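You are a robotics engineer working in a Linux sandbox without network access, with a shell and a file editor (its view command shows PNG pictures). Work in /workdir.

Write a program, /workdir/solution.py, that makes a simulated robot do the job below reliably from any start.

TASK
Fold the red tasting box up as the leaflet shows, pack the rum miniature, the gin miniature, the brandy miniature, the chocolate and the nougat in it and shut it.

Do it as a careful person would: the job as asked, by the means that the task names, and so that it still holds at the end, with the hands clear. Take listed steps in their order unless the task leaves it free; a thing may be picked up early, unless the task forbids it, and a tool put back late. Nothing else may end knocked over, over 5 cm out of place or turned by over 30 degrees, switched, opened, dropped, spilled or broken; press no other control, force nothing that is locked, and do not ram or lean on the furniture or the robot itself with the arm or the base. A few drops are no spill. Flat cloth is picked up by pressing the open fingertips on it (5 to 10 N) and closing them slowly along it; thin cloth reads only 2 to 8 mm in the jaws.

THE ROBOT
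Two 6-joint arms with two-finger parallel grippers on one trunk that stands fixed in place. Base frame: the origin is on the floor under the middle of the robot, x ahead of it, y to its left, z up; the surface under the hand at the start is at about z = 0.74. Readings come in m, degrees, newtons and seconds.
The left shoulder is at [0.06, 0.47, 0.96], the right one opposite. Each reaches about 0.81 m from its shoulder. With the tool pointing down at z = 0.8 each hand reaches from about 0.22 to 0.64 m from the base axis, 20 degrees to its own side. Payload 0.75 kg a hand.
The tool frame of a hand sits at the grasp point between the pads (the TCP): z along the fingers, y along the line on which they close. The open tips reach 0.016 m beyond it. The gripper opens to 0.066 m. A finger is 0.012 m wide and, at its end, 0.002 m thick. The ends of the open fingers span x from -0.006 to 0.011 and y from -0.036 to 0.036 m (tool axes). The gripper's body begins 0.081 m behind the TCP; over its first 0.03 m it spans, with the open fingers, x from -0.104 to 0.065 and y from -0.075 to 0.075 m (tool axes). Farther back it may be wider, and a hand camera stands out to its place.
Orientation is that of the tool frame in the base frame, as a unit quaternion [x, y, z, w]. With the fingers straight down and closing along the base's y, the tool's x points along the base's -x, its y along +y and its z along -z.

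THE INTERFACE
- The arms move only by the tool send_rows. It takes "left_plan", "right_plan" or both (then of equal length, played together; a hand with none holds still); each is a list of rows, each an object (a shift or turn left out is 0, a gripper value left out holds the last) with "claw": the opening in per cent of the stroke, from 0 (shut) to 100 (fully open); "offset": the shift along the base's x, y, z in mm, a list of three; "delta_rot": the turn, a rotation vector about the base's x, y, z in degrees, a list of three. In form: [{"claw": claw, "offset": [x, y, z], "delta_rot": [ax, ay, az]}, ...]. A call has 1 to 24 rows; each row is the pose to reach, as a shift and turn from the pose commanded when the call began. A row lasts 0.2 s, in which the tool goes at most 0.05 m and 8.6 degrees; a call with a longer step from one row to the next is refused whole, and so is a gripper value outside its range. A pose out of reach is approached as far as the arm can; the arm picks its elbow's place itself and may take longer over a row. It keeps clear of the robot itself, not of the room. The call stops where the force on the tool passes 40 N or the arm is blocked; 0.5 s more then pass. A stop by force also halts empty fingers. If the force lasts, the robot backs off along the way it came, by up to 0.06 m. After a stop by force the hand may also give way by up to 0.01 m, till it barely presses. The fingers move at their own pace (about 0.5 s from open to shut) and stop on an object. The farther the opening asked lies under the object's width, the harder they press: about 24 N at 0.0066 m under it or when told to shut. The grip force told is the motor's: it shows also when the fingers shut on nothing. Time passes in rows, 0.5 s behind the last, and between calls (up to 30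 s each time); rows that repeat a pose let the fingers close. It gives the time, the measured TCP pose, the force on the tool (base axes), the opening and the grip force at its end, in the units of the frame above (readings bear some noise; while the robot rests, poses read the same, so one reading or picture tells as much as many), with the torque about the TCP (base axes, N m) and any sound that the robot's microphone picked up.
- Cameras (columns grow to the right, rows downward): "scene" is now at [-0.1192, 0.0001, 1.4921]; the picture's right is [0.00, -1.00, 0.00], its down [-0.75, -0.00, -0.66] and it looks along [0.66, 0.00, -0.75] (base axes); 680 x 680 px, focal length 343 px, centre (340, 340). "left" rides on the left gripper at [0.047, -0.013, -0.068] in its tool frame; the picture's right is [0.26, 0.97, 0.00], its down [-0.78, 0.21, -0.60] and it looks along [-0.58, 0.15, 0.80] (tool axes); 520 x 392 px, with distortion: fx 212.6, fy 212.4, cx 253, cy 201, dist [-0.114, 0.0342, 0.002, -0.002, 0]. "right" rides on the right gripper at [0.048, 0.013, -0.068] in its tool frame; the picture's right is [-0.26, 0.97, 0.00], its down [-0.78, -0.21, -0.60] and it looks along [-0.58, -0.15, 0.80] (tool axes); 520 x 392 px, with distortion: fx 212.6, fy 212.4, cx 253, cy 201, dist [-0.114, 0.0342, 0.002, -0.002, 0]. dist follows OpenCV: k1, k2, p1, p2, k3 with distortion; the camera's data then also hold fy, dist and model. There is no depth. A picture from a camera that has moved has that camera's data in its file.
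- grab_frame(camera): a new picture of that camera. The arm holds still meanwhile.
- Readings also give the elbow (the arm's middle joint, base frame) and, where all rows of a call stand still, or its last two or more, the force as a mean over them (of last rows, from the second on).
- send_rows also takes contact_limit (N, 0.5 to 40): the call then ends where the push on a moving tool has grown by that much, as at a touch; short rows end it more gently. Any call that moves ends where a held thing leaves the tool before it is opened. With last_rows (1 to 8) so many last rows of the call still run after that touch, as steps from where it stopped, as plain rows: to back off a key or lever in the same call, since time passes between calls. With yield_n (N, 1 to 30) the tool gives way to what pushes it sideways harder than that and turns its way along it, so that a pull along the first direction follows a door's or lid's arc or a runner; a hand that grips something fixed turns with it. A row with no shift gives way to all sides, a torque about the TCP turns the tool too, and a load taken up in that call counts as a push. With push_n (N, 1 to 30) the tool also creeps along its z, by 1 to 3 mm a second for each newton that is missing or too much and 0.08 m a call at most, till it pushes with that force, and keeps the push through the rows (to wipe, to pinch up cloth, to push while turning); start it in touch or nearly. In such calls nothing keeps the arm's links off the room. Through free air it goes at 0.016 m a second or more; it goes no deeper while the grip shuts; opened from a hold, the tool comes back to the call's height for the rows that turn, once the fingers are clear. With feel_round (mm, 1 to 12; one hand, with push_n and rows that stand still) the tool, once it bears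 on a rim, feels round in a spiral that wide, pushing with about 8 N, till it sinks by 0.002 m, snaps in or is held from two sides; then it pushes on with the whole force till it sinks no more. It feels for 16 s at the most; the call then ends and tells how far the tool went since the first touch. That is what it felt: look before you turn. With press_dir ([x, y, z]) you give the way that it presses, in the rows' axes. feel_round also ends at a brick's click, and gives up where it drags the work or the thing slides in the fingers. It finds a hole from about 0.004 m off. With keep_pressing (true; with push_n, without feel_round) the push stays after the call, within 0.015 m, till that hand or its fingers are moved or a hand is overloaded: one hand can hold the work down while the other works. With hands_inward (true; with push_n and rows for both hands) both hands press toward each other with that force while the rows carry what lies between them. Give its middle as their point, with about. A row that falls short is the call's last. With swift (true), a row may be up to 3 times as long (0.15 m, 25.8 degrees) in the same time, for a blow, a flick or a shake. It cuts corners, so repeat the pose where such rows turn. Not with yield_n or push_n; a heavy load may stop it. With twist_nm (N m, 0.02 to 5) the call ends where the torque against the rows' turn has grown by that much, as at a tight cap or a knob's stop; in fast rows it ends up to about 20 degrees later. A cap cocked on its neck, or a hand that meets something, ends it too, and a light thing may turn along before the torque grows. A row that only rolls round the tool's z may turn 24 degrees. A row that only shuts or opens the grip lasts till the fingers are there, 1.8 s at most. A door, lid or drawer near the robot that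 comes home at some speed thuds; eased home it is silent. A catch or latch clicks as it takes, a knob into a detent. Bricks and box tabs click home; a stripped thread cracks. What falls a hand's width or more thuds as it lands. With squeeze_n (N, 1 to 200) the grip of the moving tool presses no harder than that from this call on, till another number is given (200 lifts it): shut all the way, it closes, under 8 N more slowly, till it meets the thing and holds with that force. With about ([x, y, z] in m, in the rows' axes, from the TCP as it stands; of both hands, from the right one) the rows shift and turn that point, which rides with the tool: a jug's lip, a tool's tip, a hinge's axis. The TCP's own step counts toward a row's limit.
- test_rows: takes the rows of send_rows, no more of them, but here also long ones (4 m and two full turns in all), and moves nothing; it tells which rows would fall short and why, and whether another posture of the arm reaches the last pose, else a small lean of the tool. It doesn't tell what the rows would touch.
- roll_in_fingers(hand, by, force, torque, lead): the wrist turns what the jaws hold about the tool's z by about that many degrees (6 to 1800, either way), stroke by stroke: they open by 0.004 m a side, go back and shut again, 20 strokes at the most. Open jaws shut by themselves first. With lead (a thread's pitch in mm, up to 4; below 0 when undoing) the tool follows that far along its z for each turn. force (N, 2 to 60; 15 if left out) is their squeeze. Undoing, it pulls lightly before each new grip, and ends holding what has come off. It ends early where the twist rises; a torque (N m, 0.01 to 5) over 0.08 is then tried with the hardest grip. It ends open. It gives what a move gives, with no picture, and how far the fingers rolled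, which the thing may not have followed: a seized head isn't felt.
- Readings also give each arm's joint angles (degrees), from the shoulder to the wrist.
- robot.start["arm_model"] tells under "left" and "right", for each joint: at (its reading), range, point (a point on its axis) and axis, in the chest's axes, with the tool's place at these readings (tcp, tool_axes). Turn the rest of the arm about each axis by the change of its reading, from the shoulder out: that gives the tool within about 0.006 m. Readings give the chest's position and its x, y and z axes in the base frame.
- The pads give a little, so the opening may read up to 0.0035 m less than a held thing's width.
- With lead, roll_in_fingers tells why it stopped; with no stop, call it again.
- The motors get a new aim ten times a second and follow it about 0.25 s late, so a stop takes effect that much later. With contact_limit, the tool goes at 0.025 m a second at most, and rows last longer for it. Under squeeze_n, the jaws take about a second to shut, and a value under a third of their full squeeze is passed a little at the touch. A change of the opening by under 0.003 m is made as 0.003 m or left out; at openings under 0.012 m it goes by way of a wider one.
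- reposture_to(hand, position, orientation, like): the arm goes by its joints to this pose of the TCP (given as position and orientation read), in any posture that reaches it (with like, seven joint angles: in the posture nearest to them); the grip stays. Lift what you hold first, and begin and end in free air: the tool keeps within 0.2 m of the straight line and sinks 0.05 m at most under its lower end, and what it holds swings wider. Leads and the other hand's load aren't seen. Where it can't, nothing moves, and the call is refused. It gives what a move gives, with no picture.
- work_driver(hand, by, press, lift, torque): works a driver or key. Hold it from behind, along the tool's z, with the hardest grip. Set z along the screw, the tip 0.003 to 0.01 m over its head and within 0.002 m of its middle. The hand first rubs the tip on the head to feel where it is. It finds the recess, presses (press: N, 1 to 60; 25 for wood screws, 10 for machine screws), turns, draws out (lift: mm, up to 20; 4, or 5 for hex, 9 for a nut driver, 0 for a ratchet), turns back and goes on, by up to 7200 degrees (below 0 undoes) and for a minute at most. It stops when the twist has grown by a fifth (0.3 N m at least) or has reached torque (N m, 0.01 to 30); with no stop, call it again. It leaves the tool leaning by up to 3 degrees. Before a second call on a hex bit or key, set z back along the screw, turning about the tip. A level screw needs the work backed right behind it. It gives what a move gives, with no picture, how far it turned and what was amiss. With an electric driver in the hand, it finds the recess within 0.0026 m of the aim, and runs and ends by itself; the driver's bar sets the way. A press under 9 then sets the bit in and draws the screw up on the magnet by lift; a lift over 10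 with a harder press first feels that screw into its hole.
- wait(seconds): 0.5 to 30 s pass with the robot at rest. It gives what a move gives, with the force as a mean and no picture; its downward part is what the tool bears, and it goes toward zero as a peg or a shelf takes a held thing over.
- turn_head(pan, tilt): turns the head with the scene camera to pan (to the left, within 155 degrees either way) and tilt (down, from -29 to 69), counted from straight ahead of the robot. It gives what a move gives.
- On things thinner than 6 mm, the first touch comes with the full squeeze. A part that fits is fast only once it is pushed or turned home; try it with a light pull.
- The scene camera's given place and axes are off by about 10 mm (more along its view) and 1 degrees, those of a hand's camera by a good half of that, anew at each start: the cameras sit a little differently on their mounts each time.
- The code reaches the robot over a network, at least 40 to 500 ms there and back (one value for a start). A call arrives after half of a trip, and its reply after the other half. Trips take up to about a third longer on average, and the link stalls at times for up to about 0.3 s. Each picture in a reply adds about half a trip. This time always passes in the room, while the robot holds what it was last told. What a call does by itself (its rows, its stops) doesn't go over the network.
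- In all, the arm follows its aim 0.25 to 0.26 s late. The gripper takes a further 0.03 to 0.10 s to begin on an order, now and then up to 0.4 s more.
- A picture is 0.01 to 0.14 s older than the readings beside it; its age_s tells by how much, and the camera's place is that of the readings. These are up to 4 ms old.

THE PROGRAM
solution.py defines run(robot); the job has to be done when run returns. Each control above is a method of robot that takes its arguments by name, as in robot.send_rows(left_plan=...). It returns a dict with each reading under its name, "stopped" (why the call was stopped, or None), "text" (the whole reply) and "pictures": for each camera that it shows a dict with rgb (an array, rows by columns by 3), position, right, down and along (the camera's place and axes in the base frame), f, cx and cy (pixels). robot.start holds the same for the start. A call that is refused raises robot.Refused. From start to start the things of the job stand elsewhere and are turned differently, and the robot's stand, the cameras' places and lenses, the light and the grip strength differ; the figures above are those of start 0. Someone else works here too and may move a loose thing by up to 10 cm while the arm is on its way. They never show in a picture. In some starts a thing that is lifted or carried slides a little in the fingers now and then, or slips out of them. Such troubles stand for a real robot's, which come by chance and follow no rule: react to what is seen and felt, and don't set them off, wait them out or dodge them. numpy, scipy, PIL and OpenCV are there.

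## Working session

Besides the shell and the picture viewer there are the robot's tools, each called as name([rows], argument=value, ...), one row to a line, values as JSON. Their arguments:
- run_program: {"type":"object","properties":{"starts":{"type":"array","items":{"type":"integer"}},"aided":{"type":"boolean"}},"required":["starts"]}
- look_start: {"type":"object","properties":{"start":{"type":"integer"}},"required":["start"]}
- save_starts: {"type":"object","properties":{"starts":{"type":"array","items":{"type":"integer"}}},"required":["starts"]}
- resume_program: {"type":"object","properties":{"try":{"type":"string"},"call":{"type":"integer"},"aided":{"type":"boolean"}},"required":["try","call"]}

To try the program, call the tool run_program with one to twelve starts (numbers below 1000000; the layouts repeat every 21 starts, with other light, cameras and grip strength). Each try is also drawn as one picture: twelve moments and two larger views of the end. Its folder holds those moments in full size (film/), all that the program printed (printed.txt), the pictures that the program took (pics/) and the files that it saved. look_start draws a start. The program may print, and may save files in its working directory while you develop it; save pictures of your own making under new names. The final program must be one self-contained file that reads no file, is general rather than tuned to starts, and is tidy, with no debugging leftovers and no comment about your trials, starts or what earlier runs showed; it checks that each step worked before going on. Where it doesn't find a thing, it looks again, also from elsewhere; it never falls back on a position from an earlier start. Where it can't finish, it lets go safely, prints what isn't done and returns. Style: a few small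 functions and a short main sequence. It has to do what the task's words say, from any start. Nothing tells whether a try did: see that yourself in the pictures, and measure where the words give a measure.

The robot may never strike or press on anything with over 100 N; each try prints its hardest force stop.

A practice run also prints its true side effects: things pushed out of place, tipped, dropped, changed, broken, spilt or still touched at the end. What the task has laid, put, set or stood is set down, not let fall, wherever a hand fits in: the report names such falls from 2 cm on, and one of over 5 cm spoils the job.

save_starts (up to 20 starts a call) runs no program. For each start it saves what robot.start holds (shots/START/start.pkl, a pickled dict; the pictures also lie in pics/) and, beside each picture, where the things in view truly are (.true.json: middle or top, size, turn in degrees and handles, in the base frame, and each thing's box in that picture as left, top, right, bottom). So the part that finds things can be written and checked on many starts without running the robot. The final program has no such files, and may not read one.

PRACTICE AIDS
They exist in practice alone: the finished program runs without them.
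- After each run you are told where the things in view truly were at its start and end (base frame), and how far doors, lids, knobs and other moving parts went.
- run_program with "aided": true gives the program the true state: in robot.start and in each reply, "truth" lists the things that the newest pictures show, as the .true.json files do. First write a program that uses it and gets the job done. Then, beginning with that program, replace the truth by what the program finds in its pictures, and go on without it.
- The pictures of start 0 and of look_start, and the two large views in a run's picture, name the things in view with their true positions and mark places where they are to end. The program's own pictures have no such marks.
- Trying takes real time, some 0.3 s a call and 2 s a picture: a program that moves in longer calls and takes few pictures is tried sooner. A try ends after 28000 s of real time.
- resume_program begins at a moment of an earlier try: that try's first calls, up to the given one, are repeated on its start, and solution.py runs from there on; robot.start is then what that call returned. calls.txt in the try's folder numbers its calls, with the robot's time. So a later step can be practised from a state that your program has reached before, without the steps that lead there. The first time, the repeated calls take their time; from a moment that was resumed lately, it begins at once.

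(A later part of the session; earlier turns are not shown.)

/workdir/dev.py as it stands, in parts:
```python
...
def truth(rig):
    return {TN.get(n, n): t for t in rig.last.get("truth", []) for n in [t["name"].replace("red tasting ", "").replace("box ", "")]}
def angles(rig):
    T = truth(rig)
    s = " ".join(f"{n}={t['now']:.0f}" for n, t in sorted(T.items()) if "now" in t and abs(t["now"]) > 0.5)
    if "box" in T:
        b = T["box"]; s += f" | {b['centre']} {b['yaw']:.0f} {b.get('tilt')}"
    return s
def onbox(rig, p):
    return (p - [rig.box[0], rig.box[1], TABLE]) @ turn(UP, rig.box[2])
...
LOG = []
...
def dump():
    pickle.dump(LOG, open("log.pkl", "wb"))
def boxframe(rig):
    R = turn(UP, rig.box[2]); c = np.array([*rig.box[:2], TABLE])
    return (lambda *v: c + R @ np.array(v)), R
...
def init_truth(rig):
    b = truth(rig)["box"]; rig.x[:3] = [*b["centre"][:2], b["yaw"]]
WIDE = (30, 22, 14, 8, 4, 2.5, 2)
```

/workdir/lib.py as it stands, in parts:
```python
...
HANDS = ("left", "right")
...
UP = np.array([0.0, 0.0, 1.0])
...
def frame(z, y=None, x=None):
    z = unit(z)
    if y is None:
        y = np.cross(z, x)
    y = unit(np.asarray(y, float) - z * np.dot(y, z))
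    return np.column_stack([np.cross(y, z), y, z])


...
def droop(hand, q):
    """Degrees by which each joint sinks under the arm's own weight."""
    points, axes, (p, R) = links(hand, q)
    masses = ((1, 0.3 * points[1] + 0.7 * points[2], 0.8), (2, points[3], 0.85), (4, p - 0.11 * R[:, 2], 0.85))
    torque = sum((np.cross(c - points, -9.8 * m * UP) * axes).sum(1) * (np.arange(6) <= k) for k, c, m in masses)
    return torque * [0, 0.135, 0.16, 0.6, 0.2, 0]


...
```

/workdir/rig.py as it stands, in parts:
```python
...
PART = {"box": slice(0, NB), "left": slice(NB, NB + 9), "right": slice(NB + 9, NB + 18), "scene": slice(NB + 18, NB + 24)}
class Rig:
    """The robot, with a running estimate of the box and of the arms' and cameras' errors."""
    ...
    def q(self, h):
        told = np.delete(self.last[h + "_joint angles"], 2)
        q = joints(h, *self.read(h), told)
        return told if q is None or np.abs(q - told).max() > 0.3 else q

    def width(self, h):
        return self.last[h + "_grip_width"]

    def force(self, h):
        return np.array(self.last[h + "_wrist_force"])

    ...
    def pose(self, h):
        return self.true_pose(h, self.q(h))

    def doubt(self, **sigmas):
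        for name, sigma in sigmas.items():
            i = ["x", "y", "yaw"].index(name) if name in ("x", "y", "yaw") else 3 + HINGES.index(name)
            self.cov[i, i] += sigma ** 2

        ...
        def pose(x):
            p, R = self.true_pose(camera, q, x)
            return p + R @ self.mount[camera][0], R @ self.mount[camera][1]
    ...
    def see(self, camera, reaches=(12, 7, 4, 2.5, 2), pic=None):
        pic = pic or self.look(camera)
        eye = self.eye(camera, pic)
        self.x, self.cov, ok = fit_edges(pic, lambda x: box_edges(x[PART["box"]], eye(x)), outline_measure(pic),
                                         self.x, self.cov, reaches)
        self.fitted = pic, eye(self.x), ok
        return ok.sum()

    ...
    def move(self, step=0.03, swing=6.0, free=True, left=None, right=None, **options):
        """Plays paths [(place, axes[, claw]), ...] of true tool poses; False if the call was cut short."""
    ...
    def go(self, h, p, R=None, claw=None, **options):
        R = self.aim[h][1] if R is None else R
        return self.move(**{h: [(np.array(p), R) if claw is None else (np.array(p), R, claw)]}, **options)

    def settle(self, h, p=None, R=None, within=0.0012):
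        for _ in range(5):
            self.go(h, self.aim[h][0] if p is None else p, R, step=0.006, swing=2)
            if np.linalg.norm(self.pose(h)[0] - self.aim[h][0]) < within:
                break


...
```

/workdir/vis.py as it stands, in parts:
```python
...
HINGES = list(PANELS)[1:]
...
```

run_program(starts=[13], aided=true)

```text
start 13: the program ran to its end; ended at 209 s after 121 calls; force stops 0; side effects: none; picture: runs/024_start13/film.png
truly, at the start (base frame, m): red tasting box middle [0.316, -0.079, 0.741], turned -2.0 degrees; rum miniature middle [0.243, -0.39, 0.75], turned -27.0 degrees; red tasting box inside top [0.316, -0.077, 0.743], turned -2.0 degrees; gin miniature middle [0.549, -0.314, 0.75], turned 102.0 degrees; brandy miniature middle [0.399, -0.473, 0.75], turned 94.0 degrees; chocolate middle [0.368, 0.368, 0.749], turned -67.0 degrees; nougat middle [0.507, 0.199, 0.749], turned 90.0 degrees; red tasting box back wall middle [0.32, 0.022, 0.741], turned to -0.0 degrees (shut 90.0, open 0.0); red tasting box right back ear middle [0.446, 0.016, 0.741], turned to 0.0 degrees (shut 90.0, open 0.0); red tasting box lid middle [0.324, 0.118, 0.741], turned to 0.0 degrees (shut 90.0, open 0.0); red tasting box inner wall middle [0.31, -0.233, 0.741], turned to -0.0 degrees (shut 90.0, open 0.0); red tasting box right side middle [0.442, -0.084, 0.741], turned to 0.0 degrees (shut 90.0, open 0.0); red tasting box right front ear middle [0.437, -0.186, 0.741], turned to -0.0 degrees (shut 90.0, open 0.0); red tasting box right lid wing middle [0.44, 0.116, 0.741], turned to 0.0 degrees (shut 90.0, open 0.0); red tasting box wall top middle [0.311, -0.207, 0.741], turned to -0.0 degrees (shut 90.0,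 open 0.0); red tasting box front wall middle [0.312, -0.179, 0.741], turned to -0.0 degrees (shut 90.0, open 0.0)
truly, at the end (base frame, m): red tasting box middle [0.357, -0.06, 0.742], turned -4.0 degrees; rum miniature middle [0.243, -0.39, 0.75], turned -27.0 degrees; red tasting box inside top [0.358, -0.058, 0.743], turned -4.0 degrees; gin miniature middle [0.549, -0.314, 0.75], turned 102.0 degrees; brandy miniature middle [0.399, -0.473, 0.75], turned 94.0 degrees; chocolate middle [0.368, 0.368, 0.749], turned -67.0 degrees; nougat middle [0.528, 0.201, 0.749], turned 108.0 degrees; red tasting box right side middle [0.468, -0.067, 0.764], turned to 67.8 degrees (shut 90.0, open 0.0); red tasting box right front ear middle [0.461, -0.17, 0.764], turned to -0.0 degrees (shut 90.0, open 0.0); red tasting box right back ear middle [0.474, 0.033, 0.764], turned to 0.0 degrees (shut 90.0, open 0.0); red tasting box front wall middle [0.351, -0.161, 0.742], turned to 0.4 degrees (shut 90.0, open 0.0); red tasting box wall top middle [0.349, -0.188, 0.742], turned to -0.0 degrees (shut 90.0, open 0.0); red tasting box back wall middle [0.364, 0.04, 0.742], turned to -0.0 degrees (shut 90.0, open 0.0); red tasting box inner wall middle [0.347, -0.215, 0.742], turned to 0.0 degrees (shut 90.0, open 0.0); red tasting box right lid wing middle [0.486, 0.131, 0.742], turned to 0.1 degrees (shut 90.0, open 0.0); red tasting box left side middle [0.232, -0.052, 0.742], turned to 0.1 degrees (shut 90.0, open 0.0)
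truly, parts that move: red tasting box back wall turns from 90 (shut) to 0 (open) degrees: -0 at the start, -0.9 to -0 on the way, -0 at the end; red tasting box right back ear turns from 90 (shut) to 0 (open) degrees: 0 at the start, 0 to 0 on the way, 0 at the end; red tasting box lid turns from 90 (shut) to 0 (open) degrees: 0 at the start, 0 to 0 on the way, -0 at the end; red tasting box inner wall turns from 90 (shut) to 0 (open) degrees: -0 at the start, -0 to -0 on the way, 0 at the end; red tasting box right side turns from 90 (shut) to 0 (open) degrees: 0 at the start, 0 to 133.5 on the way, 67.8 at the end; red tasting box right front ear turns from 90 (shut) to 0 (open) degrees: -0 at the start, -0 to -0 on the way, -0 at the end; red tasting box right lid wing turns from 90 (shut) to 0 (open) degrees: 0 at the start, 0 to 0.1 on the way, 0.1 at the end; red tasting box wall top turns from 90 (shut) to 0 (open) degrees: -0 at the start, -0 to -0 on the way, -0 at the end
 4.2 146.4  19.3] ln -0.9 yw -0.1 Fz 14.5 g 17.5 w 45.1 side+=21 
24 [103.3   4.4 145.   21.7] ln -1.5 yw 0.2 Fz 13.4 g 17.3 w 45.1 side+=24 
STOP stopped in row 3 (right hand): the held thing left the tool; the commanded pose is now the measured one []
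27 [117.5   7.6 120.7   9.1] ln -0.7 yw 0.2 Fz -0.6 g 0.0 w 3.5 side+=5 
after side+=5 | [0.326, -0.066, 0.742] -2 0
later side+=5 | [0.326, -0.066, 0.742] -2 0
STROKE -0.02 20 0.01
see10 right n=157 box=[ 0.3379 -0.0707 -1.8278] side+=5 | true side+=5 | [0.326, -0.066, 0.742] -2 0
see11 right n=159 box=[ 0.338  -0.0708 -1.7972] side+=5 | true side+=5 | [0.326, -0.066, 0.742] -2 0
2 [ 99.3   2.8 156.7   0.6] ln 0.2 yw 0.0 Fz 12.6 g 1.5 w 57.5 side+=5 
[110.4   3.7 150.4   2.5] ln -0.3 yw -0.6 Fz 13.2 g 16.6 w 40.0 side+=7 
15 [115.    9.  146.8  16.8] ln -0.9 yw -0.2 Fz 9.6 g 17.8 w 32.7 side+=25 
30 [114.1  12.5 142.2  28.1] ln -0.8 yw 0.4 Fz 10.2 g 16.8 w 32.2 side+=39 
45 [113.5  15.6 135.9  38. ] ln -0.4 yw 0.9 Fz 21.2 g 17.7 w 31.7 side+=54 
after side+=28 | [0.327, -0.065, 0.742] -2 0
later side+=28 | [0.327, -0.065, 0.742] -2 0
STROKE -0.02 24 0.01
see12 right n=110 box=[ 0.3393 -0.07   -1.3065] side+=28 | true side+=28 | [0.327, -0.065, 0.742] -2 0
see13 right n=101 box=[ 0.3393 -0.07   -1.2831] side+=28 | true side+=28 | [0.327, -0.065, 0.742] -2 0
3 [ 98.4   2.7 154.5   0.7] ln 0.0 yw 0.1 Fz 7.0 g 1.1 w 56.1 side+=28 
[115.1  10.  139.7   9.4] ln -0.6 yw 0.2 Fz 12.8 g 21.4 w 24.6 side+=43 
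15 [118.4  16.6 136.3  21.1] ln -1.2 yw 0.3 Fz 13.6 g 19.2 w 18.4 side+=67 
30 [121.3  14.7 123.1  15.7] ln -1.1 yw 1.0 Fz 3.0 g 29.5 w 2.1 side+=117 
45 [121.2  12.  122.5  13.3] ln -0.3 yw 1.2 Fz 12.8 g 30.1 w 1.8 side+=134 
after side+=68 | [0.348, -0.061, 0.742] -3 0
later side+=68 | [0.348, -0.061, 0.742] -3 0
STROKE -0.02 24 0.01
see14 right n=91 box=[ 0.3601 -0.0663 -2.808 ] side+=68 | true side+=68 | [0.348, -0.061, 0.742] -3 0
see15 right n=86 box=[ 0.3604 -0.066  -2.7734] side+=68 | true side+=68 | [0.348, -0.061, 0.742] -3 0
2 [ 98.3   2.5 152.8   0.6] ln -0.2 yw -0.0 Fz 11.2 g 1.2 w 54.5 side+=68 
[121.    2.7 123.3   2.7] ln -0.1 yw 0.1 Fz 12.1 g 24.1 w 2.3 side+=87 
15 [121.4   3.5 123.4   4. ] ln -0.2 yw 0.6 Fz 5.7 g 24.0 w 2.1 side+=100 
30 [121.1   4.9 123.7   6.3] ln -0.7 yw 0.9 Fz 5.8 g 27.2 w 3.0 back=-1 front=1 side+=110 
45 [120.7   4.7 127.4  11.1] ln -0.2 yw 1.1 Fz 18.3 g 29.6 w 9.2 front=1 side+=118 
after side+=68 | [0.357, -0.06, 0.742] -4 0
later side+=68 | [0.357, -0.06, 0.742] -4 0
```

```bash
cd /workdir && grep -v "^see" runs/024_start13/printed.txt | head -48; python3 sheet.py 24 3 0.9 hand@-9:
```

```text
STROKE -0.02 10 0.02
2 [ 91.1   3.1 157.    0.8] ln -0.1 yw 0.1 Fz 25.8 g 0.3 w 66.0  
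[ 93.4   3.2 153.2   1.1] ln -0.1 yw 0.1 Fz 25.2 g 8.6 w 59.8  
3 [ 93.2   3.2 153.    4.5] ln -0.3 yw 0.2 Fz 16.5 g 8.5 w 59.8 side+=4 
6 [ 93.2   3.6 152.7   8. ] ln -0.3 yw 0.2 Fz 17.3 g 8.7 w 59.6 side+=8 
8 [ 93.4   3.6 152.3  10.1] ln -0.8 yw 0.4 Fz 17.2 g 8.3 w 59.3 side+=10 
10 [ 97.2   3.7 143.4  10.6] ln -0.5 yw 0.5 Fz 15.9 g 1.3 w 46.7  
after  | [0.318, -0.076, 0.742] -3 0
later  | [0.318, -0.076, 0.742] -3 0
STROKE -0.02 15 0.02
2 [ 90.1   2.8 156.    0.4] ln 0.1 yw 0.2 Fz 23.1 g 1.6 w 66.0  
[ 91.5   3.  153.3   0.6] ln -0.1 yw -0.2 Fz 23.1 g 13.1 w 61.9  
3 [ 91.7   3.  153.3   3.8] ln -0.2 yw -0.1 Fz 14.6 g 13.2 w 61.6 side+=4 
6 [ 92.2   3.3 153.4   7.6] ln 0.0 yw -0.0 Fz 15.8 g 14.8 w 61.4 side+=8 
8 [102.2   3.5 142.9   8.2] ln -0.3 yw 0.1 Fz 12.2 g 0.3 w 40.9  
after  | [0.322, -0.071, 0.742] -3 0
later  | [0.322, -0.071, 0.742] -3 0
STROKE -0.02 20 0.022
2 [ 91.7   2.8 157.6   0.3] ln -0.2 yw -0.1 Fz 24.9 g 0.4 w 66.0  
[ 94.3   2.7 153.6   0.5] ln -0.2 yw -0.6 Fz 24.9 g 17.1 w 59.3  
3 [104.5   3.1 149.6   4.4] ln -0.5 yw -0.5 Fz 15.2 g 17.5 w 45.1 side+=4 
6 [104.    3.4 148.9   7. ] ln -0.6 yw -0.6 Fz 13.7 g 17.7 w 45.1 side+=7 
8 [104.    3.5 148.8   8.6] ln -0.5 yw -0.6 Fz 14.7 g 17.6 w 45.1 side+=9 
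10 [104.    3.4 148.6  10.3] ln -0.9 yw -0.4 Fz 14.3 g 17.1 w 45.1 side+=11 
12 [104.    3.5 148.4  11.8] ln -0.5 yw -0.5 Fz 14.4 g 17.7 w 45.1 side+=12 
14 [104.    3.7 148.   13.6] ln -0.7 yw -0.4 Fz 15.8 g 17.6 w 45.1 side+=15 
16 [103.9   3.7 147.5  15.2] ln -0.7 yw -0.3 Fz 13.8 g 18.1 w 45.1 side+=16 
18 [103.8   3.9 147.   16.7] ln -1.0 yw -0.3 Fz 15.1 g 17.8 w 45.1 side+=18 
21 [103.9   4.2 146.4  19.3] ln -0.9 yw -0.1 Fz 14.5 g 17.5 w 45.1 side+=21 
24 [103.3   4.4 145.   21.7] ln -1.5 yw 0.2 Fz 13.4 g 17.3 w 45.1 side+=24 
STOP stopped in row 3 (right hand): the held thing left the tool; the commanded pose is now the measured one []
27 [117.5   7.6 120.7   9.1] ln -0.7 yw 0.2 Fz -0.6 g 0.0 w 3.5 side+=5 
after side+=5 | [0.326, -0.066, 0.742] -2 0
later side+=5 | [0.326, -0.066, 0.742] -2 0
STROKE -0.02 20 0.01
2 [ 99.3   2.8 156.7   0.6] ln 0.2 yw 0.0 Fz 12.6 g 1.5 w 57.5 side+=5 
[110.4   3.7 150.4   2.5] ln -0.3 yw -0.6 Fz 13.2 g 16.6 w 40.0 side+=7 
15 [115.    9.  146.8  16.8] ln -0.9 yw -0.2 Fz 9.6 g 17.8 w 32.7 side+=25 
30 [114.1  12.5 142.2  28.1] ln -0.8 yw 0.4 Fz 10.2 g 16.8 w 32.2 side+=39 
45 [113.5  15.6 135.9  38. ] ln -0.4 yw 0.9 Fz 21.2 g 17.7 w 31.7 side+=54 
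after side+=28 | [0.327, -0.065, 0.742] -2 0
later side+=28 | [0.327, -0.065, 0.742] -2 0
STROKE -0.02 24 0.01
3 [ 98.4   2.7 154.5   0.7] ln 0.0 yw 0.1 Fz 7.0 g 1.1 w 56.1 side+=28 
[115.1  10.  139.7   9.4] ln -0.6 yw 0.2 Fz 12.8 g 21.4 w 24.6 side+=43 
15 [118.4  16.6 136.3  21.1] ln -1.2 yw 0.3 Fz 13.6 g 19.2 w 18.4 side+=67 
30 [121.3  14.7 123.1  15.7] ln -1.1 yw 1.0 Fz 3.0 g 29.5 w 2.1 side+=117 
45 [121.2  12.  122.5  13.3] ln -0.3 yw 1.2 Fz 12.8 g 30.1 w 1.8 side+=134 
```

View /workdir/v/a.png

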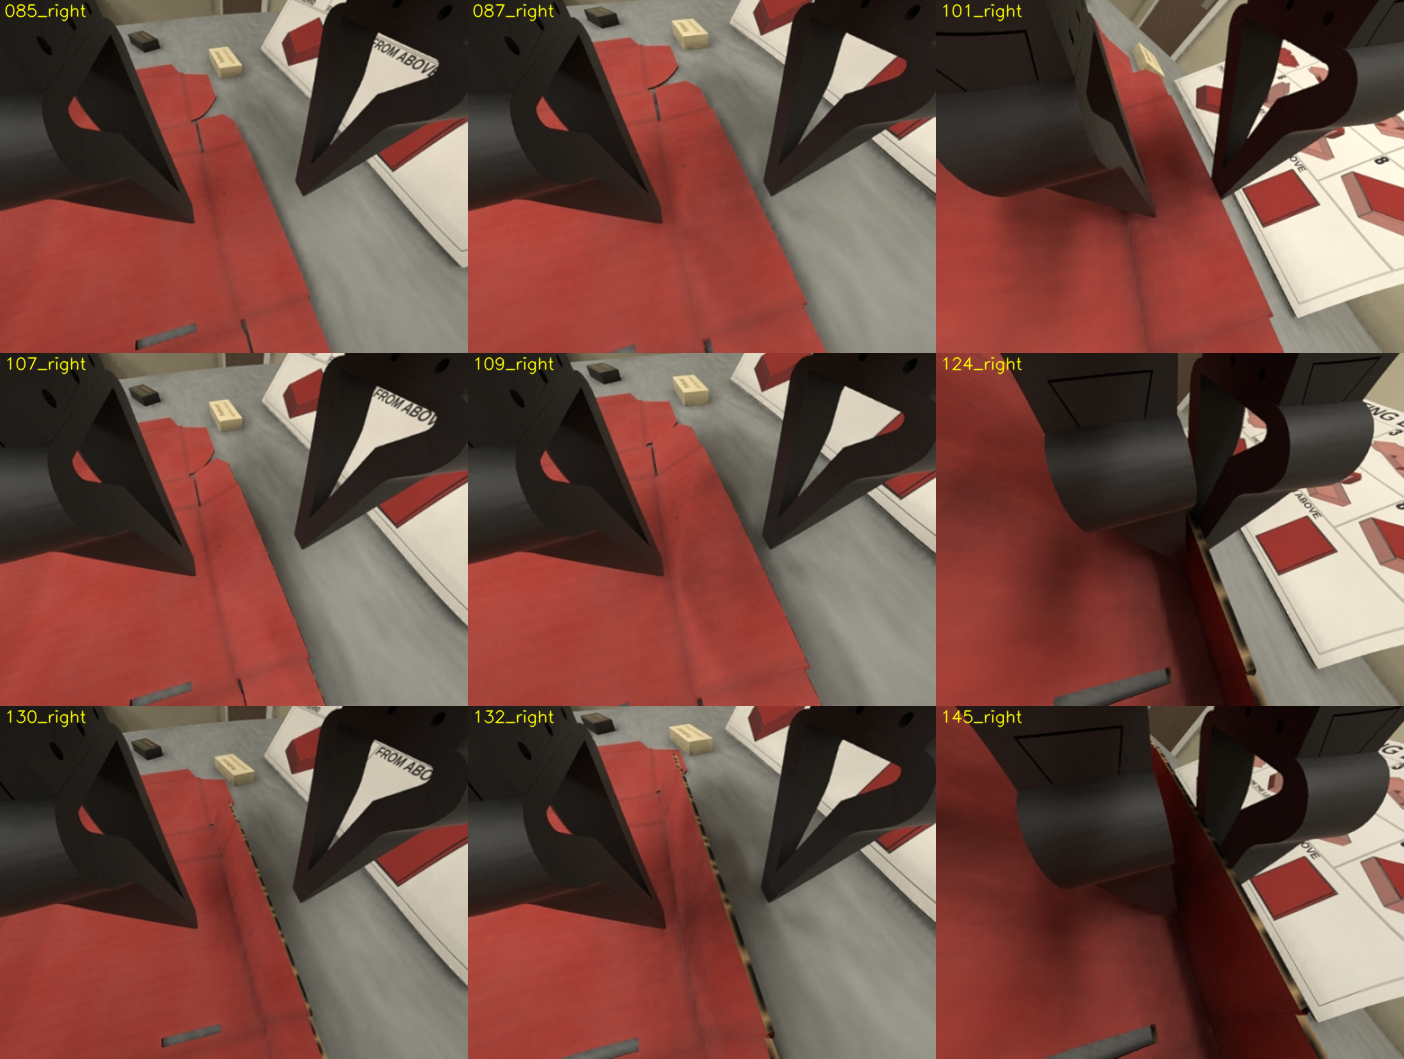

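```bash
cd /workdir
head -12 runs/024_start13/calls.txt; tail -3 runs/024_start13/calls.txt
```

```text
1 4.5 s send_rows
2 8.2 s send_rows
3 8.3 s grab_frame
4 9.8 s send_rows
5 9.9 s grab_frame
6 11.3 s send_rows
7 12.1 s send_rows
8 13.0 s send_rows
9 13.8 s send_rows
10 14.6 s send_rows
11 17.3 s send_rows
12 18.1 s send_rows
119 202.0 s send_rows
120 203.2 s send_rows
121 208.8 s wait
```

```bash
cd /workdir && cat >> dev.py <<'E'
def save(rig, name):
    pickle.dump(({k: v for k, v in rig.__dict__.items() if k not in ("robot", "fitted")}, len(LOG) + BASE[0]), open(name + ".pkl", "wb"))
    print("CHECKPOINT", name, len(LOG) + BASE[0])
BASE = [0]
def load(robot, run, name):
    import glob
    d, BASE[0] = pickle.load(open(glob.glob(f"/workdir/runs/{run:03d}_*/{name}.pkl")[0], "rb"))
    rig = Rig.__new__(Rig); rig.__dict__.update(d); rig.robot = robot; rig.last.update(robot.start)
    return rig
def about(pose, pivot, T):
    return pivot + T @ (pose[0] - pivot), T @ pose[1]
def tips(rig, h, corner=0.0042):
    p, R = rig.pose(h)
    t = np.array([onbox(rig, p + R @ [corner, s * rig.width(h) / 2, 0.016]) * 1000 for s in (1, -1)])
    return f"{np.round(t[0],1)} {np.round(t[1],1)} F {rig.force(h)} g {rig.last[h+'_grasp_force']} w {rig.width(h)*1000:.1f} {angles(rig).split('|')[0]}"
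def sync(rig):
    for n, t in truth(rig).items():
        if n in HINGES: rig.x[3+HINGES.index(n)] = t["now"]
E
cat > e17.py <<'E'
def run(robot):
    class F: start = pickle.load(open("/workdir/shots/13/start.pkl","rb"))
    rig = Rig(F); rig.robot = robot; rig.last.update(robot.start)
    rig.cmd = pickle.load(open("/workdir/runs/024_start13/log.pkl","rb"))[-1][1]
    h = "right"
    rig.x[PART[h]] = [0.2,0.08,0.3,-0.9,-3.57,4.59,-0.0029,-0.0023,0.0007]; rig.cov[PART[h],PART[h]] *= 0.05
    rig.aim = {k: rig.pose(k) for k in HANDS}; rig.bias[h] = droop(h, rig.q(h))
    init_truth(rig); rig.x[0] += 0.008; rig.x[1] -= 0.003; sync(rig)
    B, RB = boxframe(rig); X, Y = RB[:,0], RB[:,1]
    R = frame(-UP, x=-Y); mid = np.array([0.0042,0,0.016])
    rig.go(h, B(0.11,-0.02,0.12)-R@mid, R, 100)
    rig.go(h, B(0.11,-0.02,0.07)-R@mid, R); rig.see(h, WIDE)
    B, RB = boxframe(rig)
    rig.go(h, B(0.112,-0.02,0.02)-R@mid, R, 45); rig.see(h)
    B, RB = boxframe(rig)
    rig.settle(h, B(0.1115,-0.02,0.008)-R@mid, R)
    rig.go(h, B(0.1115,-0.02,-0.002)-R@mid, R, free=False); print(tips(rig,h))
    for sq in (2,3,4,6,8,10,13,16,20,24):
        rig.move(right=[(*rig.aim[h],0)]*5, free=False, squeeze_n=sq); print(sq, tips(rig,h))
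    rig.move(right=[(*rig.aim[h],100)]*3, free=False, squeeze_n=200)
    rig.go(h, rig.aim[h][0]+UP*0.07); rig.doubt(x=0.01,y=0.01,yaw=2); sync(rig); rig.see(h, WIDE)
    save(rig, "a")
E
./mk e17.py
```

```text
(no output)
```

resume_program(try="024_start13", call=121, aided=true)

```text
start 13: the program ran to its end; ended at 242 s after 22 calls; force stops 0; side effects: none; picture: runs/025_start13/film.png
truly, at the start (base frame, m): red tasting box middle [0.316, -0.079, 0.741], turned -2.0 degrees; rum miniature middle [0.243, -0.39, 0.75], turned -27.0 degrees; red tasting box inside top [0.316, -0.077, 0.743], turned -2.0 degrees; gin miniature middle [0.549, -0.314, 0.75], turned 102.0 degrees; brandy miniature middle [0.399, -0.473, 0.75], turned 94.0 degrees; chocolate middle [0.368, 0.368, 0.749], turned -67.0 degrees; nougat middle [0.507, 0.199, 0.749], turned 90.0 degrees; red tasting box back wall middle [0.32, 0.022, 0.741], turned to -0.0 degrees (shut 90.0, open 0.0); red tasting box right back ear middle [0.446, 0.016, 0.741], turned to 0.0 degrees (shut 90.0, open 0.0); red tasting box lid middle [0.324, 0.118, 0.741], turned to 0.0 degrees (shut 90.0, open 0.0); red tasting box inner wall middle [0.31, -0.233, 0.741], turned to -0.0 degrees (shut 90.0, open 0.0); red tasting box right side middle [0.442, -0.084, 0.741], turned to 0.0 degrees (shut 90.0, open 0.0); red tasting box right front ear middle [0.437, -0.186, 0.741], turned to -0.0 degrees (shut 90.0, open 0.0); red tasting box right lid wing middle [0.44, 0.116, 0.741], turned to 0.0 degrees (shut 90.0, open 0.0); red tasting box wall top middle [0.311, -0.207, 0.741], turned to -0.0 degrees (shut 90.0, open 0.0); red tasting box front wall middle [0.312, -0.179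, 0.741], turned to -0.0 degrees (shut 90.0, open 0.0)
truly, at the end (base frame, m): red tasting box middle [0.352, -0.057, 0.742], turned -6.0 degrees; rum miniature middle [0.243, -0.39, 0.75], turned -27.0 degrees; red tasting box inside top [0.352, -0.055, 0.743], turned -6.0 degrees; gin miniature middle [0.549, -0.314, 0.75], turned 102.0 degrees; brandy miniature middle [0.399, -0.473, 0.75], turned 94.0 degrees; chocolate middle [0.368, 0.368, 0.749], turned -67.0 degrees; nougat middle [0.528, 0.201, 0.749], turned 108.0 degrees; red tasting box right side middle [0.462, -0.067, 0.764], turned to 67.9 degrees (shut 90.0, open 0.0); red tasting box right front ear middle [0.452, -0.169, 0.764], turned to -0.0 degrees (shut 90.0, open 0.0); red tasting box right back ear middle [0.472, 0.032, 0.764], turned to 0.0 degrees (shut 90.0, open 0.0); red tasting box front wall middle [0.342, -0.157, 0.742], turned to 0.1 degrees (shut 90.0, open 0.0); red tasting box wall top middle [0.339, -0.184, 0.742], turned to -0.0 degrees (shut 90.0, open 0.0); red tasting box back wall middle [0.362, 0.044, 0.742], turned to -0.0 degrees (shut 90.0, open 0.0); red tasting box inner wall middle [0.337, -0.211, 0.742], turned to 0.0 degrees (shut 90.0, open 0.0); red tasting box right lid wing middle [0.486, 0.13, 0.742], turned to 0.1 degrees (shut 90.0, open 0.0); tasting box leaflet middle [0.689, 0.041, 0.873], turned -91.0 degrees
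truly, parts that move: red tasting box back wall turns from 90 (shut) to 0 (open) degrees: -0 at the start, -0.9 to -0 on the way, -0 at the end; red tasting box right back ear turns from 90 (shut) to 0 (open) degrees: 0 at the start, 0 to 0 on the way, 0 at the end; red tasting box lid turns from 90 (shut) to 0 (open) degrees: 0 at the start, 0 to 0 on the way, -0 at the end; red tasting box inner wall turns from 90 (shut) to 0 (open) degrees: -0 at the start, -0 to -0 on the way, 0 at the end; red tasting box right side turns from 90 (shut) to 0 (open) degrees: 0 at the start, 0 to 133.5 on the way, 67.9 at the end; red tasting box right front ear turns from 90 (shut) to 0 (open) degrees: -0 at the start, -0 to -0 on the way, -0 at the end; red tasting box right lid wing turns from 90 (shut) to 0 (open) degrees: 0 at the start, 0 to 0.1 on the way, 0.1 at the end; red tasting box wall top turns from 90 (shut) to 0 (open) degrees: -0 at the start, -0 to -0 on the way, -0 at the end
see1 right n=105 box=[ 0.3663 -0.0626 -3.9523] side+=68 | true side+=68 | [0.357, -0.06, 0.742] -4 0
see2 right n=74 box=[ 0.3661 -0.0627 -3.9795] side+=68 | true side+=68 | [0.357, -0.06, 0.742] -4 0
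[ 96.1 -20.3   3.1] [126.  -20.3   3.1] F [-5.5 -5.1  8.9] g 0.7 w 29.9 side+=68 
2 [ 97.1 -19.9   3.1] [124.2 -20.    3.1] F [-4.9 -4.3 10.8] g 1.8 w 27.1 side+=68 
3 [100.4 -19.1   2.9] [119.5 -19.    2.9] F [ 0.1  1.  13. ] g 2.5 w 19.1 side+=68 
4 [100.5 -19.    3. ] [119.6 -18.9   3. ] F [-0.6  0.5 11.9] g 2.8 w 19.1 side+=68 
6 [107.  -17.6   3.1] [110.2 -17.6   3.1] F [-5.3 -4.6  9.5] g 7.1 w 3.2 side+=84 
8 [107.1 -17.6   3.1] [110.3 -17.6   3.1] F [-5.4 -3.7 10. ] g 7.4 w 3.2 side+=84 
10 [107.9 -17.2   3.1] [110.2 -17.2   3.1] F [ 0.   0.4 12.1] g 10.0 w 2.3 side+=88 
13 [107.9 -17.1   3.1] [110.2 -17.1   3.1] F [-1.8 -0.6 11.2] g 11.8 w 2.3 side+=88 
16 [107.9 -17.1   3.1] [110.2 -17.1   3.1] F [-1.3 -0.3 10.7] g 14.4 w 2.3 side+=88 
20 [107.9 -17.1   3.1] [110.2 -17.1   3.1] F [-2.1 -0.2 11. ] g 17.7 w 2.3 side+=88 
24 [108.2 -17.    3.1] [110.  -17.    3.1] F [-6.7 -5.   9.3] g 30.1 w 1.8 side+=89 
see3 right n=84 box=[ 0.3613 -0.0595 -5.6564] side+=68 | true side+=68 | [0.352, -0.057, 0.742] -6 0
CHECKPOINT a 22
```

```bash
cd /workdir && ls && cat lib.py
```

```text
__pycache__
an1.py
an2.py
an3.py
dev.py
dry.py
e1.py
e10.py
e11.py
e12.py
e13.py
e14.py
e15.py
e16.py
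e17.py
e2.py
e3.py
e4.py
e5.py
e6.py
e7.py
e8.py
e9.py
err19.pkl
ffit.py
kin.py
lib.py
mk
pics
rig.py
runs
sheet.py
shots
solution.py
start0
tfit.py
tmpl.py
v
vis.py
import numpy as np
import cv2
from scipy.ndimage import map_coordinates
from scipy.spatial.transform import Rotation as Rot

HANDS = ("left", "right")
SHOULDER = {"left": np.array([0.06, 0.47, 0.96]), "right": np.array([0.06, -0.47, 0.96])}
LIMITS = np.array([[-175, 175], [-104, 70], [2, 178], [-175, 175], [-105, 126], [-175, 175]], float)
UP = np.array([0.0, 0.0, 1.0])


def unit(v):
    v = np.asarray(v, float)
    return v / np.linalg.norm(v)


def turn(axis, degrees):
    return cv2.Rodrigues(unit(axis) * np.radians(degrees))[0]


def rotvec(R):
    return np.degrees(Rot.from_matrix(R).as_rotvec())


def frame(z, y=None, x=None):
    z = unit(z)
    if y is None:
        y = np.cross(z, x)
    y = unit(np.asarray(y, float) - z * np.dot(y, z))
    return np.column_stack([np.cross(y, z), y, z])


def joints(hand, p, R, near=(0, 0, 0, 0, 60, 0)):
    """Joint angles for a tool pose, in the wrist posture nearest to near; None if the arm is too short."""
    w = p - 0.2 * R[:, 2] - SHOULDER[hand]
    upper, fore, skew = np.hypot(0.0595, 0.3), 0.3, np.arctan2(0.0595, 0.3)
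    c = (w @ w - upper ** 2 - fore ** 2) / (2 * upper * fore)
    if abs(c) > 1:
        return None
    bend = np.arccos(c)
    lift = np.arctan2(np.hypot(w[0], w[1]), w[2]) - np.arctan2(fore * np.sin(bend), upper + fore * c) - skew
    pan, lift, elbow = np.degrees([np.arctan2(w[1], w[0]), lift, bend + skew])
    W = (turn(UP, pan) @ turn([0, 1, 0], lift + elbow)).T @ R
    m = -1 if hand == "left" else 1
    wrists = np.degrees([[m * np.arctan2(s * W[1, 2], s * W[0, 2]), s * np.arccos(np.clip(W[2, 2], -1, 1)),
                          m * np.arctan2(s * W[2, 1], -s * W[2, 0])] for s in (1, -1)])
    return np.r_[m * pan, lift, elbow, min(wrists, key=lambda v: np.abs(v - near[3:]).sum())]


def links(hand, q):
    """A point on each joint's axis, the axes, and the tool's pose, for joint angles q."""
    m = -1 if hand == "left" else 1
    p, R, points, axes = SHOULDER[hand], np.eye(3), [], []
    for angle, axis, link in zip(q, ([0, 0, m], [0, 1, 0], [0, 1, 0], [0, 0, m], [0, 1, 0], [0, 0, m]),
                                 ([0, 0, 0], [0.0595, 0, 0.3], [0, 0, 0.2], [0, 0, 0.1], [0, 0, 0.1], [0, 0, 0.1])):
        points.append(p)
        axes.append(R @ axis)
        R = R @ turn(axis, angle)
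        p = p + R @ link
    return np.array(points), np.array(axes), (p, R)


def joint_torques(hand, q, force, at):
    points, axes, _ = links(hand, q)
    return (np.cross(at - points, force) * axes).sum(1)


def droop(hand, q):
    """Degrees by which each joint sinks under the arm's own weight."""
    points, axes, (p, R) = links(hand, q)
    masses = ((1, 0.3 * points[1] + 0.7 * points[2], 0.8), (2, points[3], 0.85), (4, p - 0.11 * R[:, 2], 0.85))
    torque = sum((np.cross(c - points, -9.8 * m * UP) * axes).sum(1) * (np.arange(6) <= k) for k, c, m in masses)
    return torque * [0, 0.135, 0.16, 0.6, 0.2, 0]


def margin(hand, p, R):
    q = joints(hand, p, R)
    if q is None:
        return -99.0
    return min((q - LIMITS[:, 0]).min(), (LIMITS[:, 1] - q).min(), q[2] - 25)
```

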